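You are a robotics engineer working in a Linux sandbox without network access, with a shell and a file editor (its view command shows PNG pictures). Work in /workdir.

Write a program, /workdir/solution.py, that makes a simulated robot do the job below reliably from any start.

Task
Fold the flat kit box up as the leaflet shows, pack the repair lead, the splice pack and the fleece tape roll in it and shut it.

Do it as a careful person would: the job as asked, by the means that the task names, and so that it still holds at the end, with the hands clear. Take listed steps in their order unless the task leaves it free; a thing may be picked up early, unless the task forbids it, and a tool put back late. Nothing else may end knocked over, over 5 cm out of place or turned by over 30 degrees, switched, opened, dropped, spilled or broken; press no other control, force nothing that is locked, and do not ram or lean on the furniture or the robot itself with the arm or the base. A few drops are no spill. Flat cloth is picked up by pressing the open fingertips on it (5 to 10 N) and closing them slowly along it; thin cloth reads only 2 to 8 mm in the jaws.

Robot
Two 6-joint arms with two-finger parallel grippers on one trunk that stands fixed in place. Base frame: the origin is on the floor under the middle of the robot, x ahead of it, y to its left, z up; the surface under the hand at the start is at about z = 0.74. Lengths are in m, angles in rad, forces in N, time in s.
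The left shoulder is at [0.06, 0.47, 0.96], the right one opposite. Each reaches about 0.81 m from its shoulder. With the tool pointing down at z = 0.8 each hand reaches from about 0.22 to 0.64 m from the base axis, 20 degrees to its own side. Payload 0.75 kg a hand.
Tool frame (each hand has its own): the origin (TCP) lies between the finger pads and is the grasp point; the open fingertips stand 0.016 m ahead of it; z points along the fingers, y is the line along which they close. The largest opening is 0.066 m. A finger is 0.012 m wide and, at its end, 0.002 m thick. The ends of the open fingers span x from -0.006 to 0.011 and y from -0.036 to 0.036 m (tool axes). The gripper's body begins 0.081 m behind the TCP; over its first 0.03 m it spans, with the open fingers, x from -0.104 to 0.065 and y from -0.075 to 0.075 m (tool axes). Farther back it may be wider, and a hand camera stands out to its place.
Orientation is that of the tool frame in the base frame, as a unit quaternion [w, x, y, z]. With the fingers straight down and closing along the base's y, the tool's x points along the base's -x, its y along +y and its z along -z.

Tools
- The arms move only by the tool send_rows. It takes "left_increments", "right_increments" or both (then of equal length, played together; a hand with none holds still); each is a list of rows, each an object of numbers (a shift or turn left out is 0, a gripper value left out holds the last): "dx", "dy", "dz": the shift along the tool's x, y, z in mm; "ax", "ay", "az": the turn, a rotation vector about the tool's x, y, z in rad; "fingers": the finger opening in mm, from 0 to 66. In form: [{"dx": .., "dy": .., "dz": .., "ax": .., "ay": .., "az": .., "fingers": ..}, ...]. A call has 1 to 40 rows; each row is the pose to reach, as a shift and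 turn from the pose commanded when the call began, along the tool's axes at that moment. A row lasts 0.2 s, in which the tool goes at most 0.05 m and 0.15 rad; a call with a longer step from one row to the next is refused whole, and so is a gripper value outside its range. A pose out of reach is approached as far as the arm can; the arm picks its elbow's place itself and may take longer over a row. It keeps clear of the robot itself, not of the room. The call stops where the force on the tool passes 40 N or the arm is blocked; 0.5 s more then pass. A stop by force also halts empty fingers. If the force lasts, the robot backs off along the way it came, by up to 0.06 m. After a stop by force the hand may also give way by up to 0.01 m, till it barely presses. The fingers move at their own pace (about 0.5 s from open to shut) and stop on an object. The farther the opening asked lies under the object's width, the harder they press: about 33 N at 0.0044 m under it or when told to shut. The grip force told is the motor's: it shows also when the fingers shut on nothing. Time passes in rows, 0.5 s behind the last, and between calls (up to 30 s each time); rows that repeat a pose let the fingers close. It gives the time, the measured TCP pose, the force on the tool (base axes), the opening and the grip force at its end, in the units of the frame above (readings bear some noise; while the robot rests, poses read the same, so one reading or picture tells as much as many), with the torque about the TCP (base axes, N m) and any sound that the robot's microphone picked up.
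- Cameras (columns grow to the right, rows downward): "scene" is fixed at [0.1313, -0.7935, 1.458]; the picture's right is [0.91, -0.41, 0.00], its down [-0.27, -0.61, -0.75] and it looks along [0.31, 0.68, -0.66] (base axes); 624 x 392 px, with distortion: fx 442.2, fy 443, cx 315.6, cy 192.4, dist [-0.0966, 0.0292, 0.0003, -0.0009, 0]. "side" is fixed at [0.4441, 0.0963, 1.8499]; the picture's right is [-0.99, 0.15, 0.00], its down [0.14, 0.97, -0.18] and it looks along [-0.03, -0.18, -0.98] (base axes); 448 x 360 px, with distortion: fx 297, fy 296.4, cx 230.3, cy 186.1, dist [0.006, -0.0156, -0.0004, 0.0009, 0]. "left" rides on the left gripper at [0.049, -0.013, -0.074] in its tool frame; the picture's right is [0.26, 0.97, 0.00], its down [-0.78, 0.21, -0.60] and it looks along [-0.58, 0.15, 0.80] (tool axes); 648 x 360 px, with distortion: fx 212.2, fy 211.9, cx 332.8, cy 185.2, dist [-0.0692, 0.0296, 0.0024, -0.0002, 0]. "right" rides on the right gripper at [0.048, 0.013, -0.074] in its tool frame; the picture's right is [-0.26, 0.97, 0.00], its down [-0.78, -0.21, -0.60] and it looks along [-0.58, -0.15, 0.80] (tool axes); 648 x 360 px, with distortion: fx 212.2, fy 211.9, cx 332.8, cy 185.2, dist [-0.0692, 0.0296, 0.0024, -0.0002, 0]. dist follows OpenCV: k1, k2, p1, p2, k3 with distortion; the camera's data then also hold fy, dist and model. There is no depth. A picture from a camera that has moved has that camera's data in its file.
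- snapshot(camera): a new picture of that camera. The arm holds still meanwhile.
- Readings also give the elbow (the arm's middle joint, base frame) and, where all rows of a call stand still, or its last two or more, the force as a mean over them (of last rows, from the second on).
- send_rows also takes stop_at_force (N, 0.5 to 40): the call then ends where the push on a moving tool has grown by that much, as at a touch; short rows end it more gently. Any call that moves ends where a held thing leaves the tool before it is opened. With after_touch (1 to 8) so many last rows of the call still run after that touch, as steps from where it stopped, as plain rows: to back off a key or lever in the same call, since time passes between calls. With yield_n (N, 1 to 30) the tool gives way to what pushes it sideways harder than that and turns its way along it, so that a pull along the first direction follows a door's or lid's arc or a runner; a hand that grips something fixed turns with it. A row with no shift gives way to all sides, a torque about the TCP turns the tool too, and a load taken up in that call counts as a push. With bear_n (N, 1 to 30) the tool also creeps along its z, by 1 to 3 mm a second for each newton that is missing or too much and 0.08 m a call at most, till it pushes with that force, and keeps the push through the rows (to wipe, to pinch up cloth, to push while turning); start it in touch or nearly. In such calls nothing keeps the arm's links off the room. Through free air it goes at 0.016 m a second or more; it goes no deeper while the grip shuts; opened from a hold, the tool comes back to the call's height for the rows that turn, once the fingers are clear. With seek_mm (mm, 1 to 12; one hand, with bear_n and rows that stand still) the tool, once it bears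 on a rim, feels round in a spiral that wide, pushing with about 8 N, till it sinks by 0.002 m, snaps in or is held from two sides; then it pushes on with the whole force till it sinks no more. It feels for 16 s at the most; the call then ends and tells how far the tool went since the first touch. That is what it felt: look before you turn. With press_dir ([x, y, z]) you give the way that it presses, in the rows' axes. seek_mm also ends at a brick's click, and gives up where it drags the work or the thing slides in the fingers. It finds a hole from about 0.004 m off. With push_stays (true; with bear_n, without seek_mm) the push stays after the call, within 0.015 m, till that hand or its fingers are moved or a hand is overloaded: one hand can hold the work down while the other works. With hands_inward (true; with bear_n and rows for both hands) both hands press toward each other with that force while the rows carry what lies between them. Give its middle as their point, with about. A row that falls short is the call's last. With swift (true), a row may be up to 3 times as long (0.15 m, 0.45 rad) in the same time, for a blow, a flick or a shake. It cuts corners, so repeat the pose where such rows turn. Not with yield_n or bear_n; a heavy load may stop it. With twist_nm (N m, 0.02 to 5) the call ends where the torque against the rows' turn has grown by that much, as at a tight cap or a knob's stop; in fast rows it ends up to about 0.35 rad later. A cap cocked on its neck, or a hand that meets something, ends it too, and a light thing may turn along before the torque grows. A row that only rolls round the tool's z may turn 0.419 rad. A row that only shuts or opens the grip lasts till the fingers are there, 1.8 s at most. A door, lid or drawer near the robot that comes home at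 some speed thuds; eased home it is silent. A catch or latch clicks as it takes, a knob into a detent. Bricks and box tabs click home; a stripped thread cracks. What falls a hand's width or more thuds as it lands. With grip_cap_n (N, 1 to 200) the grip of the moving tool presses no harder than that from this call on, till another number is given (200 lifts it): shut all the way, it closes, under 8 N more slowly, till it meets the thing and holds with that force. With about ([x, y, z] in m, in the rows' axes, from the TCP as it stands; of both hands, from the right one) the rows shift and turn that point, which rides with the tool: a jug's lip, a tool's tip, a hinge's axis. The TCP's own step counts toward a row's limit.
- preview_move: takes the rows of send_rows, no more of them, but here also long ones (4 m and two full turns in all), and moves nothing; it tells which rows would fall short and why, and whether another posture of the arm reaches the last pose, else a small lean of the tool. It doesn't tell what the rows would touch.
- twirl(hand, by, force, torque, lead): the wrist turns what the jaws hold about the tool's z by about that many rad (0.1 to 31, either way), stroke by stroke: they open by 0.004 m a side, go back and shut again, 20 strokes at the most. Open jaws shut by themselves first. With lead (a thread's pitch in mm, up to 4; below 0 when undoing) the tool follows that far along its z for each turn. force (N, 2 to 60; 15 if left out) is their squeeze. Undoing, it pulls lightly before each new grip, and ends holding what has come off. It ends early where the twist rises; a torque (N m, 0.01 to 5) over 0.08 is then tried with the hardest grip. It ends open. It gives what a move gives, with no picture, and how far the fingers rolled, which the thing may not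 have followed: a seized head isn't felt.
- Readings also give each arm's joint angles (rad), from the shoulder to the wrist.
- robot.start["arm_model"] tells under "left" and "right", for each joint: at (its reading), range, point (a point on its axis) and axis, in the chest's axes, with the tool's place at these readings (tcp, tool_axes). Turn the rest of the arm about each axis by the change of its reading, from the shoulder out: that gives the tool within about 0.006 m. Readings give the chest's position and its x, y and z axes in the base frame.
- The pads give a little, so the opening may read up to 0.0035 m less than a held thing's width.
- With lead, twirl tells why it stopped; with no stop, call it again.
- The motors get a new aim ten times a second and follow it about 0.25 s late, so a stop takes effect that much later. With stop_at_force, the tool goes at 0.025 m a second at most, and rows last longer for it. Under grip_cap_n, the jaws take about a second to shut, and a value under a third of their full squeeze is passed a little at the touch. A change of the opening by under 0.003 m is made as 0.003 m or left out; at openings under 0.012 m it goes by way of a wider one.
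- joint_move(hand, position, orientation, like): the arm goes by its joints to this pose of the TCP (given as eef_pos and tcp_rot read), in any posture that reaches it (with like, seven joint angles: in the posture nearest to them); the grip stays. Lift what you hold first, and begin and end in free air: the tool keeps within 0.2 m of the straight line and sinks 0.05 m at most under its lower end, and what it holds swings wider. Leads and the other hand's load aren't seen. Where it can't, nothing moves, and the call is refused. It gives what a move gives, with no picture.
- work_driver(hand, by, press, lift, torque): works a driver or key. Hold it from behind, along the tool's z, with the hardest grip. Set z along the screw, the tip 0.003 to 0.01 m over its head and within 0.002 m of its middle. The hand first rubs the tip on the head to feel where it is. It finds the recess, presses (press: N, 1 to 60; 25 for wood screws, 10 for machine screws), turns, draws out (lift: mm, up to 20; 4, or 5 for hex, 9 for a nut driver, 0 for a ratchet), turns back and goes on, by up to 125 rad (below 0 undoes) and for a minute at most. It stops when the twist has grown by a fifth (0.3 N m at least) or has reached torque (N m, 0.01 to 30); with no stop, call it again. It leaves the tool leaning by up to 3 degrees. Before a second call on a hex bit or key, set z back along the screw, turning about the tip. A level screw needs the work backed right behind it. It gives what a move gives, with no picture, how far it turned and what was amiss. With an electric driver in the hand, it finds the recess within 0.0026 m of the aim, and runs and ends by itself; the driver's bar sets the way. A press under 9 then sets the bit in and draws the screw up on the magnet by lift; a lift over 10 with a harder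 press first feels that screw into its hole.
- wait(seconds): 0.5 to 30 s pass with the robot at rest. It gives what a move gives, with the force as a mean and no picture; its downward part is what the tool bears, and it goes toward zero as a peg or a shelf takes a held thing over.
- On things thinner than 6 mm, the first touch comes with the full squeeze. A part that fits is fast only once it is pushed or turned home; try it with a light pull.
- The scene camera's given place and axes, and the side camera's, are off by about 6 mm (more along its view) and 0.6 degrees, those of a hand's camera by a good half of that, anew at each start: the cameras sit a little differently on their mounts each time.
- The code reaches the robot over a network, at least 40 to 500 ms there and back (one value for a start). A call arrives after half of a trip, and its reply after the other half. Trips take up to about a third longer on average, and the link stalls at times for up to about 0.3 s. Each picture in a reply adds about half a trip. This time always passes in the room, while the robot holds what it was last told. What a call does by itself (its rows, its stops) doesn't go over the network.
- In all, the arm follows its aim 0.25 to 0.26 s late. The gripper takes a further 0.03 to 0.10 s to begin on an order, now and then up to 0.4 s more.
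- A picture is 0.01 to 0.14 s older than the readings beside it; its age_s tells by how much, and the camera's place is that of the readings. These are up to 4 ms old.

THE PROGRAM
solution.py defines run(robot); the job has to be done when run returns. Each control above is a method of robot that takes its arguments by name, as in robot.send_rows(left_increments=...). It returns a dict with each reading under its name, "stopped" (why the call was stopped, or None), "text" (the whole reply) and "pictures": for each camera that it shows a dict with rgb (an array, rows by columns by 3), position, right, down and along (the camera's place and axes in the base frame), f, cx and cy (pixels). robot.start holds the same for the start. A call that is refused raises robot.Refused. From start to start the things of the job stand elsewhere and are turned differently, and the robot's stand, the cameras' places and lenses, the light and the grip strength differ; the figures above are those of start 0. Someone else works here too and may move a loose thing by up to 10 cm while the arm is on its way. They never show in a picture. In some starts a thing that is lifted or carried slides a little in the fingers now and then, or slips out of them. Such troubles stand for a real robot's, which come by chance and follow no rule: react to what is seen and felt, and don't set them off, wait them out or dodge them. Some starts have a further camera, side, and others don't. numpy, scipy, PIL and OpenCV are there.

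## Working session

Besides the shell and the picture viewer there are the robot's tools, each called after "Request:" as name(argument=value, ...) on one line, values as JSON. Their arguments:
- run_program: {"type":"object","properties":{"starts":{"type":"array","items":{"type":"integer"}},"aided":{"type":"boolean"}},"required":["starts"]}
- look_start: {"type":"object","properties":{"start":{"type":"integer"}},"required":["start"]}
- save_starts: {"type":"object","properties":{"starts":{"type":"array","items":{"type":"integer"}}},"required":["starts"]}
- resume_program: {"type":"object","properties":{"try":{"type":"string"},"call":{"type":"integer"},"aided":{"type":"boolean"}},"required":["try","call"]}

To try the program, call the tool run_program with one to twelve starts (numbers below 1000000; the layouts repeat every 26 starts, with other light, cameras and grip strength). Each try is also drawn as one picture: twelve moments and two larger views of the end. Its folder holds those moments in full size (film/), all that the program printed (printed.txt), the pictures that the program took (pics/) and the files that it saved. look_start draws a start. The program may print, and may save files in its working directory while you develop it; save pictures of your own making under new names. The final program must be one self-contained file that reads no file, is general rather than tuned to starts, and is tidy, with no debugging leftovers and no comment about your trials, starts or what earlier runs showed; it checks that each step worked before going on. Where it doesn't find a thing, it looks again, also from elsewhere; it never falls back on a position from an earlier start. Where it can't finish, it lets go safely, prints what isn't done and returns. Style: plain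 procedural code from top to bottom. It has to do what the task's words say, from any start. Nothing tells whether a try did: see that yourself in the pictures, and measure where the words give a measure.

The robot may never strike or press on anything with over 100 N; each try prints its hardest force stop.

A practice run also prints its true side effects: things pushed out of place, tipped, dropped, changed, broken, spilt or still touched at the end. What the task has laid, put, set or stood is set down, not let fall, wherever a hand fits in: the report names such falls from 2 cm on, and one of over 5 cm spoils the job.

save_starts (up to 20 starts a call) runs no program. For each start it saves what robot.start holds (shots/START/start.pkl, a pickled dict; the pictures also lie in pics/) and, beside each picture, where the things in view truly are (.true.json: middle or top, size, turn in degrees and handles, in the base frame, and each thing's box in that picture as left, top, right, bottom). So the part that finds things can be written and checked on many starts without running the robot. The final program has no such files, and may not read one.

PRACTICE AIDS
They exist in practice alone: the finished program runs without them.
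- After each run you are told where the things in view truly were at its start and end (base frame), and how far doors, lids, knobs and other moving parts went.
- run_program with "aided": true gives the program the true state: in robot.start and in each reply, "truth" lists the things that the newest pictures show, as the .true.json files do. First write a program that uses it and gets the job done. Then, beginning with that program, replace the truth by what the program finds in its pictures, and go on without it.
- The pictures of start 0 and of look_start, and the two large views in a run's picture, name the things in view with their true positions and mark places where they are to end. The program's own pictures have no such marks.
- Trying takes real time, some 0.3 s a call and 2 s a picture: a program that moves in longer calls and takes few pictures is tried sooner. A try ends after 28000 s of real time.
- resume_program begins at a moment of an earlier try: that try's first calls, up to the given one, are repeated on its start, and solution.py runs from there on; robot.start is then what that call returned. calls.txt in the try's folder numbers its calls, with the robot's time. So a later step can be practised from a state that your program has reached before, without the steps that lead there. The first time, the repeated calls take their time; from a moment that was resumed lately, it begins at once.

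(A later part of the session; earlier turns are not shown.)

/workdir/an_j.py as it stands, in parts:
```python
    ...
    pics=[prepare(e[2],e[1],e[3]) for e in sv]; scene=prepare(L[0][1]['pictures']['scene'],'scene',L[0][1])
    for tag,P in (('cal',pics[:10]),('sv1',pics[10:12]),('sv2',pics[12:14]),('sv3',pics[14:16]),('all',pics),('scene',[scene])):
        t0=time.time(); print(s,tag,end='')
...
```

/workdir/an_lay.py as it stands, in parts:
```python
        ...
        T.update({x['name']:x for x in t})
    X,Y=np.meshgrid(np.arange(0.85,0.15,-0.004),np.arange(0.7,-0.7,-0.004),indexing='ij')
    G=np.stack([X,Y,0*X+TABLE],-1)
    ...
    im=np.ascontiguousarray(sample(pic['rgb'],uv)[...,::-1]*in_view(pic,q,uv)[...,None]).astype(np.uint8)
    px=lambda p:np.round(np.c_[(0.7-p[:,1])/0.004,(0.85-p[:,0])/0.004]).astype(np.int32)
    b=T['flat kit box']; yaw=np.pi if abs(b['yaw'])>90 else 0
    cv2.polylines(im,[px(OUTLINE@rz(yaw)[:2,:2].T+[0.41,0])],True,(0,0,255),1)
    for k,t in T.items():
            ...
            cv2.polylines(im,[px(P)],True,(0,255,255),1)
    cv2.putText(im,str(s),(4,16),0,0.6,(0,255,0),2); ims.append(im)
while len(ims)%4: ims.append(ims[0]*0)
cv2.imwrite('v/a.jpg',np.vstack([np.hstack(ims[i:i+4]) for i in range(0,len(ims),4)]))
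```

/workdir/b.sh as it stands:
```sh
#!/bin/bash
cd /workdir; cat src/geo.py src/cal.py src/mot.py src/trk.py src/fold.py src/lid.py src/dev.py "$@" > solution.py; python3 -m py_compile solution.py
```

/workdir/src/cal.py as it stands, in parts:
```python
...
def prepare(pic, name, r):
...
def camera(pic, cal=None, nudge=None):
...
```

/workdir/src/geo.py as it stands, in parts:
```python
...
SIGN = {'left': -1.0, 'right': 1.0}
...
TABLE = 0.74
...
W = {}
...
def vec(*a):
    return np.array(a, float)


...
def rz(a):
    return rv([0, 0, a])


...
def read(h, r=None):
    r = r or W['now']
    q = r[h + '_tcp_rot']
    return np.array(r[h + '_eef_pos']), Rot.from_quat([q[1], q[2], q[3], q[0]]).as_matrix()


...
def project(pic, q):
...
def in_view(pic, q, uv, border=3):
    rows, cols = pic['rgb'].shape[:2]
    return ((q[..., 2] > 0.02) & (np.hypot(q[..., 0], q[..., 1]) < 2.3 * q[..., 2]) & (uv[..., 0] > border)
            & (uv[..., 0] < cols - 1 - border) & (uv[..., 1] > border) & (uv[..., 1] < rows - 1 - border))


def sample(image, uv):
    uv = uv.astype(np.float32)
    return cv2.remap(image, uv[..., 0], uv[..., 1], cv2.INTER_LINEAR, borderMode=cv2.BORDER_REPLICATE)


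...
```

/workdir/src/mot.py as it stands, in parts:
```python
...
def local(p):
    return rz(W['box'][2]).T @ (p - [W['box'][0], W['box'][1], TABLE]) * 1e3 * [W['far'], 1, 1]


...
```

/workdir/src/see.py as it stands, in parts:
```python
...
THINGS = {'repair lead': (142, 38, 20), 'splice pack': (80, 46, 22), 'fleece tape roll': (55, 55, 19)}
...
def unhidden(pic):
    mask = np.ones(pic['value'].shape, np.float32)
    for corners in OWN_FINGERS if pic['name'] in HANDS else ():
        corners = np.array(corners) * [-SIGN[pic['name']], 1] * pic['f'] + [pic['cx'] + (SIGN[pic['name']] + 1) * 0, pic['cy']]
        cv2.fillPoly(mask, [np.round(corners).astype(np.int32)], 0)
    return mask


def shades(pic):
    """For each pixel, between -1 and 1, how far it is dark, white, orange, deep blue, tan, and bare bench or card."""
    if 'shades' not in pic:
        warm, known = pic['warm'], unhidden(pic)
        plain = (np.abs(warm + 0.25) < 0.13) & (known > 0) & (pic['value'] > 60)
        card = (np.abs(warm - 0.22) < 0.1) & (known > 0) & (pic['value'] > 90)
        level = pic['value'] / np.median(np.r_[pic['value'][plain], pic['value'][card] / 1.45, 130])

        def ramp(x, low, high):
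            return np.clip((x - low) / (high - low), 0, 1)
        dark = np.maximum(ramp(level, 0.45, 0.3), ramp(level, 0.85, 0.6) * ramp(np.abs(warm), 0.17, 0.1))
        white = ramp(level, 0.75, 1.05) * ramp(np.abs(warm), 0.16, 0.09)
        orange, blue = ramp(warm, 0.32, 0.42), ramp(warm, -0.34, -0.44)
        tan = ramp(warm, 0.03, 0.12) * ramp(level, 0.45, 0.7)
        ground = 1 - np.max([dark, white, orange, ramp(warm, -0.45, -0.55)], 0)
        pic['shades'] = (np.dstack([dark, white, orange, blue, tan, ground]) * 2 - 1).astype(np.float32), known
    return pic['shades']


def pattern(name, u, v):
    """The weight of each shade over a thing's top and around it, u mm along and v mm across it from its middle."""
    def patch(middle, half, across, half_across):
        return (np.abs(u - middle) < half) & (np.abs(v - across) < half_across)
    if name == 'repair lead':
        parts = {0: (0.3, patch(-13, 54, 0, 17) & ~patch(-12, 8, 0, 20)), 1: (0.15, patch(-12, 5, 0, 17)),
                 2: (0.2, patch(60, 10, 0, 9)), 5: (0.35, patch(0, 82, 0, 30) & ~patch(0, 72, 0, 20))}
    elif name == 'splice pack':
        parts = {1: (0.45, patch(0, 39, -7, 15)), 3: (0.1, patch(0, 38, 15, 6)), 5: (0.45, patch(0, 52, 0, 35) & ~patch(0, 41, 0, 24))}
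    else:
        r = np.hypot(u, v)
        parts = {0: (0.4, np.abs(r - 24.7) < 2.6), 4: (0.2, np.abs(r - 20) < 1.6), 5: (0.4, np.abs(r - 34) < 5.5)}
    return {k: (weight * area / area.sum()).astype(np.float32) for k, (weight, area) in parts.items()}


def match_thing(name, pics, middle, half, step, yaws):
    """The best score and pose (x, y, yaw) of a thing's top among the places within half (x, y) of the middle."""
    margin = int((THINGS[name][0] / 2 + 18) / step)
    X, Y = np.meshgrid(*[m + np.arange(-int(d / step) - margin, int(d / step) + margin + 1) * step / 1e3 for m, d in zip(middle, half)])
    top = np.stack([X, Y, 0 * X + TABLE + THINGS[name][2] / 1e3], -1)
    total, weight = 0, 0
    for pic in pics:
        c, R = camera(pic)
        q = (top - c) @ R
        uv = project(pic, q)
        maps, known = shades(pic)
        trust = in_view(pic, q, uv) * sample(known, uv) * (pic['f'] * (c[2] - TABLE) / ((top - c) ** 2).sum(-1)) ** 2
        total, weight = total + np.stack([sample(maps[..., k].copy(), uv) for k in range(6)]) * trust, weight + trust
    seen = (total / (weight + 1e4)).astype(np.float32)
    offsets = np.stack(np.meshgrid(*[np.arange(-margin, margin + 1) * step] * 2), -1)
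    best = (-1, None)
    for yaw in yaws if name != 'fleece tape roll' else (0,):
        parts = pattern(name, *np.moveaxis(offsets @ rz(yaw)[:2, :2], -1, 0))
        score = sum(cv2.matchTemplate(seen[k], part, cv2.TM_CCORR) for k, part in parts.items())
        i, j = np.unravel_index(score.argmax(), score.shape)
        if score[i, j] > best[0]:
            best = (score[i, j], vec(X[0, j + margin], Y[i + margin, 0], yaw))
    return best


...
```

View /workdir/v/a.jpg

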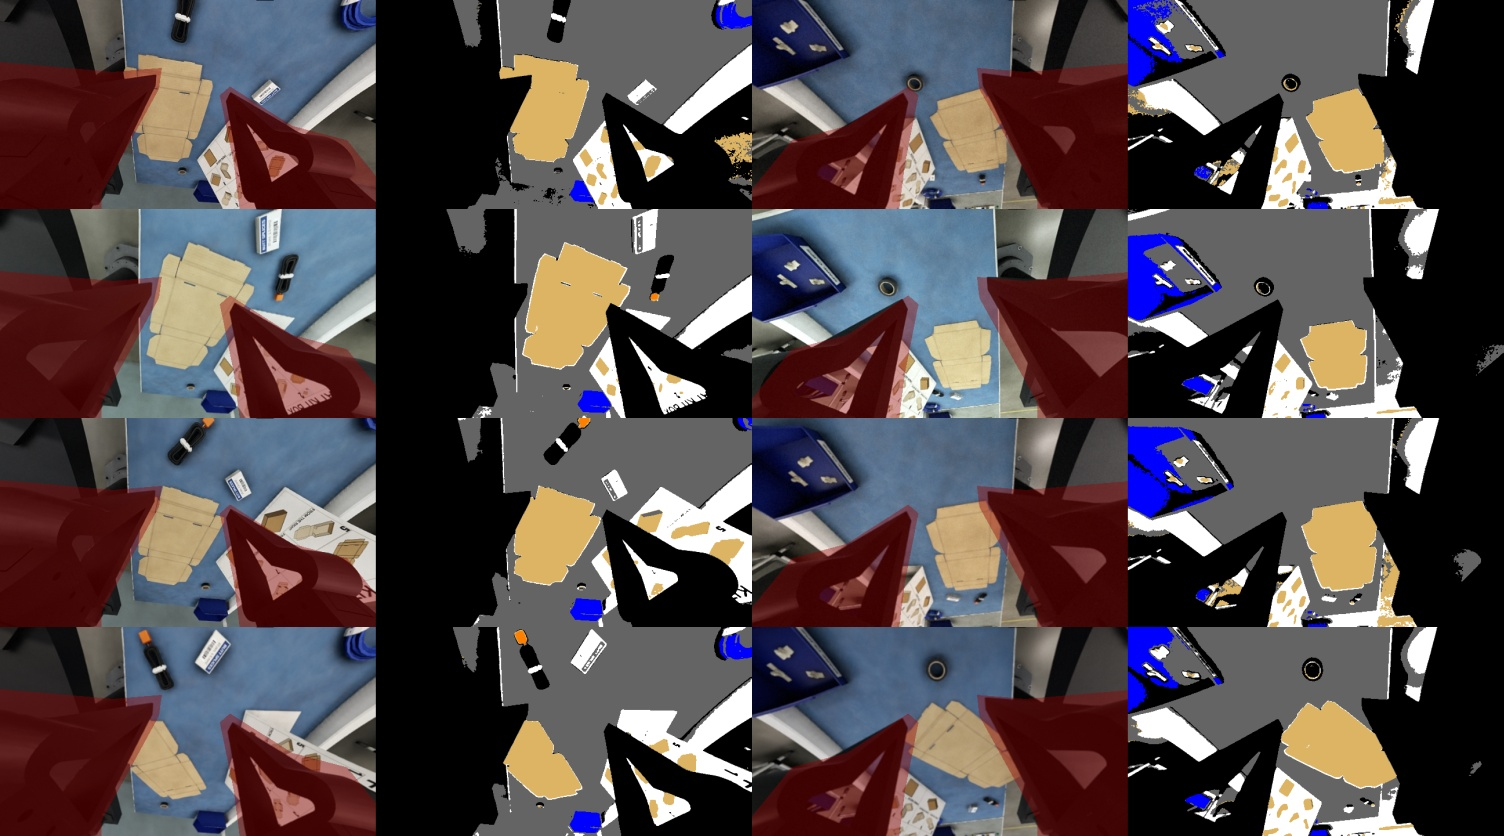

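```bash
cd /workdir && python3 - <<'E'
s=open('src/see.py').read()
s=s.replace(" + [pic['cx'] + (SIGN[pic['name']] + 1) * 0, pic['cy']]"," + [pic['cx'], pic['cy']]")
a=s.index('def shades'); b=s.index('def pattern')
s=s[:a]+'''def ramp(x, low, high):
    return np.clip((x - low) / (high - low), 0, 1)


def shades(pic):
    """For each pixel, between -1 and 1, how far it is dark, white, orange, label blue, tan, and bare bench or card."""
    if 'shades' not in pic:
        warm, value, known = pic['warm'], pic['value'], unhidden(pic)
        bench = (np.abs(warm + 0.25) < 0.13) & (known > 0) & (value > 60)
        card = (np.abs(warm - 0.22) < 0.1) & (known > 0) & (value > 90)
        level = value / np.median(np.r_[value[bench], value[card] / 1.45, 130])
        dark = np.maximum(ramp(level, 0.45, 0.3), ramp(level, 0.85, 0.6) * ramp(np.abs(warm), 0.17, 0.1))
        white = ramp(level, 0.75, 1.05) * ramp(np.abs(warm), 0.16, 0.09)
        orange = ramp(warm, 0.32, 0.42)
        blue = ramp(pic['violet'] - np.median(np.r_[pic['violet'][bench], 0]), 0.04, 0.09) * ramp(warm, 0, -0.1)
        tan = ramp(warm, 0.03, 0.12) * ramp(level, 0.45, 0.7)
        ground = 1 - np.max([dark, white, orange, blue], 0)
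        pic['shades'] = [(2 * shade - 1).astype(np.float32) for shade in (dark, white, orange, blue, tan, ground)], known
    return pic['shades']


'''+s[b:]
s=s.replace("parts = {1: (0.45, patch(0, 39, -7, 15)), 3: (0.1, patch(0, 38, 15, 6)), 5: (0.45, patch(0, 52, 0, 35) & ~patch(0, 41, 0, 24))}","parts = {1: (0.4, patch(0, 39, -7, 15)), 3: (0.2, patch(0, 38, 15, 6)), 5: (0.4, patch(0, 52, 0, 35) & ~patch(0, 41, 0, 24))}")
a=s.index('def match_thing')
s=s[:a]+'''def match_thing(name, pic, middle, half, step, yaws):
    """The best score and pose (x, y, yaw) of a thing's top among the places within half (x, y; mm) of the middle."""
    margin = int((THINGS[name][0] / 2 + 18) / step)
    X, Y = np.meshgrid(*[m + np.arange(-int(d / step) - margin, int(d / step) + margin + 1) * step / 1e3 for m, d in zip(middle, half)])
    c, R = camera(pic)
    q = (np.stack([X, Y, 0 * X + TABLE + THINGS[name][2] / 1e3], -1) - c) @ R
    uv = project(pic, q)
    maps, known = shades(pic)
    known = in_view(pic, q, uv) * sample(known, uv)
    seen = [sample(shade, uv) * known for shade in maps]
    offsets = np.stack(np.meshgrid(*[np.arange(-margin, margin + 1) * step] * 2), -1)
    best = (-1, None)
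    for yaw in yaws if name != 'fleece tape roll' else (0,):
        parts = pattern(name, *np.moveaxis(offsets @ rz(yaw)[:2, :2], -1, 0))
        score = sum(cv2.matchTemplate(seen[k], part, cv2.TM_CCORR) for k, part in parts.items())
        i, j = np.unravel_index(score.argmax(), score.shape)
        if score[i, j] > best[0]:
            best = (score[i, j], vec(X[0, j + margin], Y[i + margin, 0], yaw))
    return best


def spot(name, pics, middle=(0.5, 0), half=(300, 680), least=0.45):
    """Finds a thing in the picture that shows it best, and notes its pose."""
    found = []
    for pic in pics:
        pose = match_thing(name, pic, middle, half, 3, np.radians(np.arange(0, 360, 8)))[1]
        found.append(match_thing(name, pic, pose[:2], (6, 6), 1, pose[2] + np.radians(np.arange(-6, 7, 1.5))))
    score, pose = max(found, key=lambda match: match[0])
    note_spot(name, score, pose)
    if score > least:
        W['things'][name] = pose
    return score > least
'''
open('src/see.py','w').write(s)
s=open('src/cal.py').read()
s=s.replace("""    return pic


def bent""","""    pic['violet'] = (rgb[..., 2] + 0.8 * rgb[..., 0] - 1.8 * rgb[..., 1]) / (rgb.sum(2) + 30)
    return pic


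def bent""")
open('src/cal.py','w').write(s)
E
python3 an_j.py; cat > an_j2.py <<'E'
import pickle,sys,time,glob,json
for f in ('geo','cal','mot','trk','see'): exec(open('src/%s.py'%f).read())
def note_spot(n,s,p):
    t=T.get(n); d=np.linalg.norm(p[:2]-t['centre'][:2])*1e3 if t else -1
    print(' %.2f/%-3.0f'%(s,d),end='')
for s in range(26):
    S=pickle.load(open('shots/%d/start.pkl'%s,'rb')); T={}
    for f in glob.glob('shots/%d/pics/*.true.json'%s):
        t=json.load(open(f)); t=t if isinstance(t,list) else t['things']; T.update({x['name']:x for x in t})
    W['cal']={'scene':np.zeros(6),'side':np.zeros(6)}; W['things']={}
    print('%2d'%s,end='')
    for n in THINGS: spot(n,[prepare(S['pictures']['scene'],'scene',S)])
    print(end='\n' if s%3==2 else ' | ')
E
python3 an_j2.py
```

```text
9 cal  repa 0.37 [ -1. -33.] -180  spli 0.41 [ -42. -525.] 61  flee 0.47 [4. 2.]  5.1s
9 sv1  repa 0.41 [  0. -37.] -179  spli 0.46 [-14.   8.] -179  flee 0.78 [4. 0.]  1.0s
9 sv2  repa 0.57 [0. 1.] 1  spli 0.45 [-15.  10.] 180  flee 0.59 [3. 0.]  1.0s
9 sv3  repa 0.94 [0. 3.] 1  spli 0.42 [ -57. -118.] 178  flee 0.53 [3. 0.]  1.0s
9 all  repa 0.94 [0. 3.] 1  spli 0.46 [-14.   8.] -179  flee 0.78 [4. 0.]  7.5s
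9 scene  repa 0.85 [-4.  4.] 1  spli 0.32 [-17.   3.] -162  flee 0.31 [3. 7.]  0.5s
  repa 0.93 [ 1. -1.] 1  repa 0.83 [ 1. -1.] 1  spli 0.74 [0. 2.] 0  spli 0.76 [0. 3.] 0  flee 0.85 [3. 0.]   flee 0.83 [3. 0.] 
 0 0.56/21  0.34/336 0.50/18  |  1 0.86/18  0.38/39  0.25/318 |  2 0.15/1003 0.33/18  0.51/9  
 3 0.15/897 0.40/20  0.51/11  |  4 0.88/6   0.48/15  0.20/492 |  5 0.36/33  0.34/248 0.49/14 
 6 0.74/10  0.29/355 0.36/18  |  7 0.44/14  0.36/325 0.43/6   |  8 0.74/11  0.44/21  0.34/24 
 9 0.85/23  0.32/37  0.30/23  | 10 0.86/4   0.54/9   0.41/20  | 11 0.15/42  0.34/272 0.55/23 
12 0.36/37  0.38/407 0.47/16  | 13 0.48/30  0.35/305 0.53/6   | 14 0.83/9   0.38/4   0.24/10 
15 0.63/15  0.31/290 0.35/11  | 16 0.67/15  0.37/14  0.59/9   | 17 0.40/33  0.34/263 0.57/17 
18 0.05/662 0.29/165 0.35/16  | 19 0.88/10  0.43/16  0.18/45  | 20 0.90/6   0.48/26  0.20/464
21 0.90/28  0.51/22  0.52/19  | 22 0.87/16  0.41/22  0.42/21  | 23 0.87/6   0.47/20  0.40/8  
24 0.22/32  0.30/430 0.40/7   | 25 0.86/4   0.49/8   0.26/683 | Traceback (most recent call last):
  File "/workdir/an_j.py", line 22, in <module>
    cl=np.array([[0,0,0],[255,255,255],[0,128,255],[255,0,0],[100,180,220],[100,100,100]])[(m+[0,0,0.1,0.1,0.05,0]).argmax(2)]
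                                                                                           ^^^^^^^^^^^^^^^^^^^^^^^^^^^^^^^
AttributeError: 'list' object has no attribute 'argmax'
```

```bash
cd /workdir && python3 - <<'E'
s=open('src/see.py').read()
a=s.index("    if name == 'repair lead':\n        parts"); b=s.index('def match_thing')
s=s[:a]+'''    if name == 'repair lead':
        parts = {0: (0.5, patch(-13, 54, 0, 17) & ~patch(-12, 8, 0, 20)), 1: (0.25, patch(-12, 5, 0, 17)),
                 2: (0.25, patch(60, 10, 0, 9)), 5: (1, patch(0, 84, 0, 32) & ~patch(0, 72, 0, 21))}
    elif name == 'splice pack':
        parts = {1: (0.85, patch(0, 39, -7, 15)), 3: (0.15, patch(0, 38, 15, 6)), 5: (1, patch(0, 56, 0, 39) & ~patch(0, 42, 0, 25))}
    else:
        r = np.hypot(u, v)
        parts = {0: (0.8, np.abs(r - 24.7) < 2.6), 4: (0.2, np.abs(r - 20) < 1.6), 5: (1, np.abs(r - 36) < 7)}
    return {k: (weight * area / area.sum()).astype(np.float32) for k, (weight, area) in parts.items()}


'''+s[b:]
s=s.replace("""        score = sum(cv2.matchTemplate(seen[k], part, cv2.TM_CCORR) for k, part in parts.items())
""","""        *inside, around = [cv2.matchTemplate(seen[k], part, cv2.TM_CCORR) for k, part in parts.items()]
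        score = (sum(inside) + around) / 4 + np.minimum(sum(inside), around) / 2
""").replace("0.04, 0.09) * ramp(warm, 0, -0.1)","0.02, 0.06) * ramp(warm, 0, -0.1)")
open('src/see.py','w').write(s)
s=open('an_j.py').read().replace("(m+[0","(np.dstack(m)+[0").replace("(('cal',pics[:10]),","(").replace("('all',pics),","")
open('an_j.py','w').write(s)
E
python3 an_j.py; python3 an_j2.py
```

```text
9 sv1  repa 0.40 [  1. -13.] 1  spli 0.67 [-15.   7.] -178  flee 0.85 [4. 0.]  0.7s
9 sv2  repa 0.59 [0. 1.] 1  spli 0.63 [ -58. -126.] 176  flee 0.62 [ 2. -1.]  0.7s
9 sv3  repa 0.93 [0. 3.] 1  spli 0.64 [ -57. -117.] 178  flee 0.60 [ 2. -1.]  0.7s
9 scene  repa 0.85 [-4.  4.] 1  spli 0.53 [-8.  9.] 175  flee 0.44 [3. 7.]  0.4s
  repa 0.92 [ 1. -1.] 1  repa 0.82 [ 1. -1.] 1  spli 0.86 [0. 2.] 0  spli 0.83 [0. 3.] 0  flee 0.90 [3. 0.]   flee 0.87 [3. 0.] 
17 sv1  repa 0.54 [-9.  2.] -1  spli 0.54 [  84. -268.] -50  flee 0.72 [5. 4.]  0.7s
17 sv2  repa 0.90 [-7.  2.] -0  spli 0.69 [-1.  0.] 1  flee 0.65 [1. 4.]  0.7s
17 sv3  repa 0.40 [-4.  4.] 7  spli 0.73 [-6.  5.] 1  flee 0.24 [3. 3.]  0.7s
17 scene  repa 0.42 [-11.   0.] -2  spli 0.51 [  90. -271.] 145  flee 0.69 [4. 3.]  0.3s
  repa 0.76 [-3.  5.] 0  repa 0.75 [-3.  6.] 0  spli 0.80 [-1.  3.] 1  spli 0.72 [-1.  3.] 1  flee 0.78 [4. 3.]   flee 0.80 [5. 2.] 
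21 sv1  repa 0.30 [  4. -51.] -178  spli 0.62 [151. -22.] -80  flee 0.70 [  1. -11.]  0.7s
21 sv2  repa 0.80 [10. -6.] -2  spli 0.82 [ 8. -5.] -1  flee 0.21 [-279.  609.]  0.7s
21 sv3  repa 0.89 [ 9. -2.] 0  spli 0.58 [147. -16.] -75  flee 0.29 [-8. 26.]  0.7s
21 scene  repa 0.90 [14. -5.] 0  spli 0.77 [10. -4.] -1  flee 0.51 [ 4. -7.]  0.3s
  repa 0.88 [ 9. -6.] -2  repa 0.74 [ 8. -6.] -2  spli 0.86 [ 8. -4.] -1  spli 0.83 [10. -5.] -1  flee 0.92 [ 2. -8.]   flee 0.87 [ 1. -7.] 
8 sv1  repa 0.37 [ 13. -38.] -180  spli 0.52 [15. 10.] 52  flee 0.27 [ 1. 28.]  0.7s
8 sv2  repa 0.89 [5. 1.] 1  spli 0.81 [1. 0.] -0  flee 0.76 [2. 2.]  0.7s
8 sv3  repa 0.50 [7. 6.] -1  spli 0.78 [2. 2.] -0  flee 0.68 [2. 1.]  0.7s
8 scene  repa 0.73 [-3.  1.] 1  spli 0.70 [-13.   7.] -180  flee 0.48 [-3.  9.]  0.3s
  repa 0.93 [2. 1.] 0  repa 0.79 [2. 1.] -1  spli 0.86 [1. 1.] -0  spli 0.84 [1. 2.] -0  flee 0.85 [4. 1.]   flee 0.54 [-1.  4.] 
 0 0.44/22  0.51/338 0.64/18  |  1 0.82/17  0.50/38  0.22/21  |  2 0.10/985 0.51/12  0.64/9  
 3 0.10/882 0.59/20  0.63/11  |  4 0.88/6   0.73/10  0.20/167 |  5 0.44/31  0.49/250 0.63/14 
 6 0.75/10  0.45/342 0.51/17  |  7 0.44/10  0.49/252 0.54/7   |  8 0.73/11  0.70/21  0.48/24 
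 9 0.85/23  0.53/28  0.42/23  | 10 0.87/4   0.83/9   0.45/20  | 11 0.10/846 0.51/280 0.63/23 
12 0.37/34  0.57/407 0.63/16  | 13 0.54/30  0.52/307 0.65/6   | 14 0.83/9   0.64/7   0.38/11 
15 0.60/15  0.46/291 0.51/11  | 16 0.71/14  0.54/15  0.72/9   | 17 0.43/33  0.50/282 0.69/17 
18 0.06/661 0.40/165 0.55/15  | 19 0.88/10  0.66/25  0.27/41  | 20 0.91/6   0.70/12  0.21/187
21 0.91/28  0.79/22  0.52/19  | 22 0.88/16  0.62/23  0.55/19  | 23 0.85/6   0.73/6   0.48/8  
24 0.30/32  0.42/430 0.45/7   | 25 0.87/5   0.71/7   0.18/212 | 
```

```bash
cd /workdir && cat > an_j3.py <<'E'
import pickle,sys,time
for f in ('geo','cal','mot','trk','see'): exec(open('src/%s.py'%f).read())
def note_spot(n,s,p): pass
ims=[]
for s,k in ((9,12),(9,14),(17,10),(21,10),(21,14),(8,10),(9,10),(8,12)):
    L=pickle.load(open('runs/052_start%d/log.pkl'%s,'rb')); S=[e for e in L if e[0]=='snap']
    sv=[e for e in S if e[5]<=24]; W.update(sv[-1][7]); W['things']={}
    pic=prepare(sv[k][2],sv[k][1],sv[k][3]); spot('splice pack',[pic],least=0); p=W['things']['splice pack']
    X,Y=np.meshgrid(np.arange(-90,90,1),np.arange(60,-60,-1))
    G=np.stack([X,Y,0*X+22],-1)/1e3@rz(p[2]).T+[*p[:2],TABLE]
    c,R=camera(pic); uv=project(pic,(G-c)@R); m,kn=shades(pic)
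    cl=np.array([[0,0,0],[255,255,255],[0,128,255],[255,0,0],[100,180,220],[100,100,100]],np.uint8)[(np.dstack(m)+[0,0,0.1,0.1,0.05,0]).argmax(2)]
    ims.append(np.vstack([sample(pic['rgb'],uv)[...,::-1],(sample(cl,uv)*(0.5+0.5*sample(kn,uv))[...,None]).astype(np.uint8)]))
cv2.imwrite('v/a.jpg',np.hstack(ims))
E
python3 an_j3.py
```

```text
(no output)
```

View /workdir/v/a.jpg

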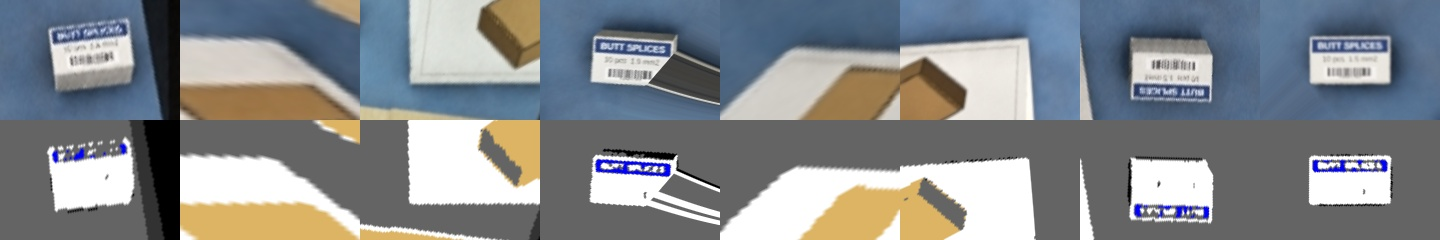

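```bash
cd /workdir && python3 - <<'E'
s=open('src/see.py').read()
s=s.replace("""    q = (np.stack([X, Y, 0 * X + TABLE + THINGS[name][2] / 1e3], -1) - c) @ R
""","""    top = np.stack([X, Y, 0 * X + TABLE + THINGS[name][2] / 1e3], -1)
    q = (top - c) @ R
""").replace("""    offsets = np""","""    a, b, _ = np.moveaxis(local(top), -1, 0)
    seen[5] -= (seen[4] + known) * 0.8 * ((np.abs(a) > 150) | (np.abs(b - 90) > 300)).astype(np.float32)
    offsets = np""")
open('src/see.py','w').write(s)
s=open('src/mot.py').read()
s=s.replace("return rz(W['box'][2]).T @ (p - [W['box'][0], W['box'][1], TABLE]) * 1e3","return (p - [W['box'][0], W['box'][1], TABLE]) @ rz(W['box'][2]) * 1e3")
open('src/mot.py','w').write(s)
s=open('an_j2.py').read().replace("W['things']={}","W['things']={}; W['box']=vec(*T['flat kit box']['centre'][:2],np.radians(T['flat kit box']['yaw'])); W['far']=1")
open('an_j2.py','w').write(s)
E
python3 an_j.py | grep sv; python3 an_j2.py
```

```text
9 sv1  repa 0.40 [  1. -13.] 1  spli 0.67 [-15.   7.] -178  flee 0.85 [4. 0.]  0.7s
9 sv2  repa 0.59 [0. 1.] 1  spli 0.61 [-12.  10.] -6  flee 0.62 [ 2. -1.]  0.7s
9 sv3  repa 0.93 [0. 3.] 1  spli 0.38 [-280.   -9.] 109  flee 0.60 [ 2. -1.]  0.7s
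17 sv1  repa 0.54 [-9.  2.] -1  spli 0.49 [-25.  11.] -90  flee 0.72 [5. 4.]  0.7s
17 sv2  repa 0.90 [-7.  2.] -0  spli 0.69 [-1.  0.] 1  flee 0.65 [1. 4.]  0.7s
17 sv3  repa 0.40 [-4.  4.] 7  spli 0.73 [-6.  5.] 1  flee 0.23 [3. 2.]  0.7s
21 sv1  repa 0.29 [ 16. -32.] 0  spli 0.57 [10. -7.] 4  flee 0.70 [  1. -11.]  0.7s
21 sv2  repa 0.80 [10. -6.] -2  spli 0.82 [ 8. -5.] -1  flee 0.21 [-279.  609.]  0.7s
21 sv3  repa 0.89 [ 9. -2.] 0  spli 0.46 [-21.  -5.] -80  flee 0.25 [-283.  600.]  0.7s
8 sv1  repa 0.40 [  0. -19.] -0  spli 0.52 [15. 10.] 52  flee 0.25 [ 2. 17.]  0.7s
8 sv2  repa 0.89 [5. 1.] 1  spli 0.81 [1. 0.] -0  flee 0.76 [2. 2.]  0.7s
8 sv3  repa 0.50 [7. 6.] -1  spli 0.78 [2. 2.] -0  flee 0.68 [2. 1.]  0.7s
 0 0.39/23  0.47/48  0.64/18  |  1 0.81/17  0.49/38  0.21/286 |  2 0.10/985 0.51/12  0.64/9  
 3 0.10/883 0.59/20  0.63/11  |  4 0.87/6   0.73/10  0.20/167 |  5 0.44/32  0.48/18  0.63/14 
 6 0.75/10  0.34/31  0.51/17  |  7 0.44/10  0.48/23  0.54/7   |  8 0.72/11  0.70/21  0.47/24 
 9 0.84/23  0.53/28  0.42/23  | 10 0.87/4   0.83/9   0.45/20  | 11 0.10/846 0.34/647 0.63/23 
12 0.30/35  0.33/1087 0.63/16  | 13 0.53/29  0.51/6   0.65/6   | 14 0.82/9   0.64/7   0.38/11 
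15 0.59/15  0.32/655 0.51/11  | 16 0.71/14  0.54/15  0.72/9   | 17 0.42/33  0.47/43  0.69/17 
18 0.05/356 0.31/529 0.55/15  | 19 0.87/10  0.66/25  0.26/41  | 20 0.90/6   0.70/12  0.21/187
21 0.90/28  0.79/22  0.52/19  | 22 0.87/16  0.61/23  0.55/19  | 23 0.85/5   0.73/6   0.48/8  
24 0.28/32  0.40/22  0.45/7   | 25 0.83/4   0.70/7   0.18/212 | 
```

```bash
cd /workdir && python3 - <<'E'
s=open('an_lay.py').read()
s=s.replace("np.arange(0.85,0.15,-0.004),np.arange(0.7,-0.7,-0.004)","np.arange(0.85,0.15,-0.006),np.arange(0.85,-0.85,-0.006)").replace("(0.7-p[:,1])/0.004,(0.85-p[:,0])/0.004","(0.85-p[:,1])/0.006,(0.85-p[:,0])/0.006").replace("%4","%5").replace("i+4","i+5").replace("len(ims),4","len(ims),5").replace("[0.41,0]","[0.40,0.05 if yaw else -0.05]")
s=s.replace("    cv2.putText","    for sg in (1,-1): cv2.polylines(im,[px(np.array([[0.3,0.4],[0.6,0.4],[0.6,0.6],[0.3,0.6]])*[1,sg])],True,(0,255,0),1)\n    cv2.putText")
open('an_lay2.py','w').write(s)
E
python3 an_lay2.py
```

```text
(no output)
```

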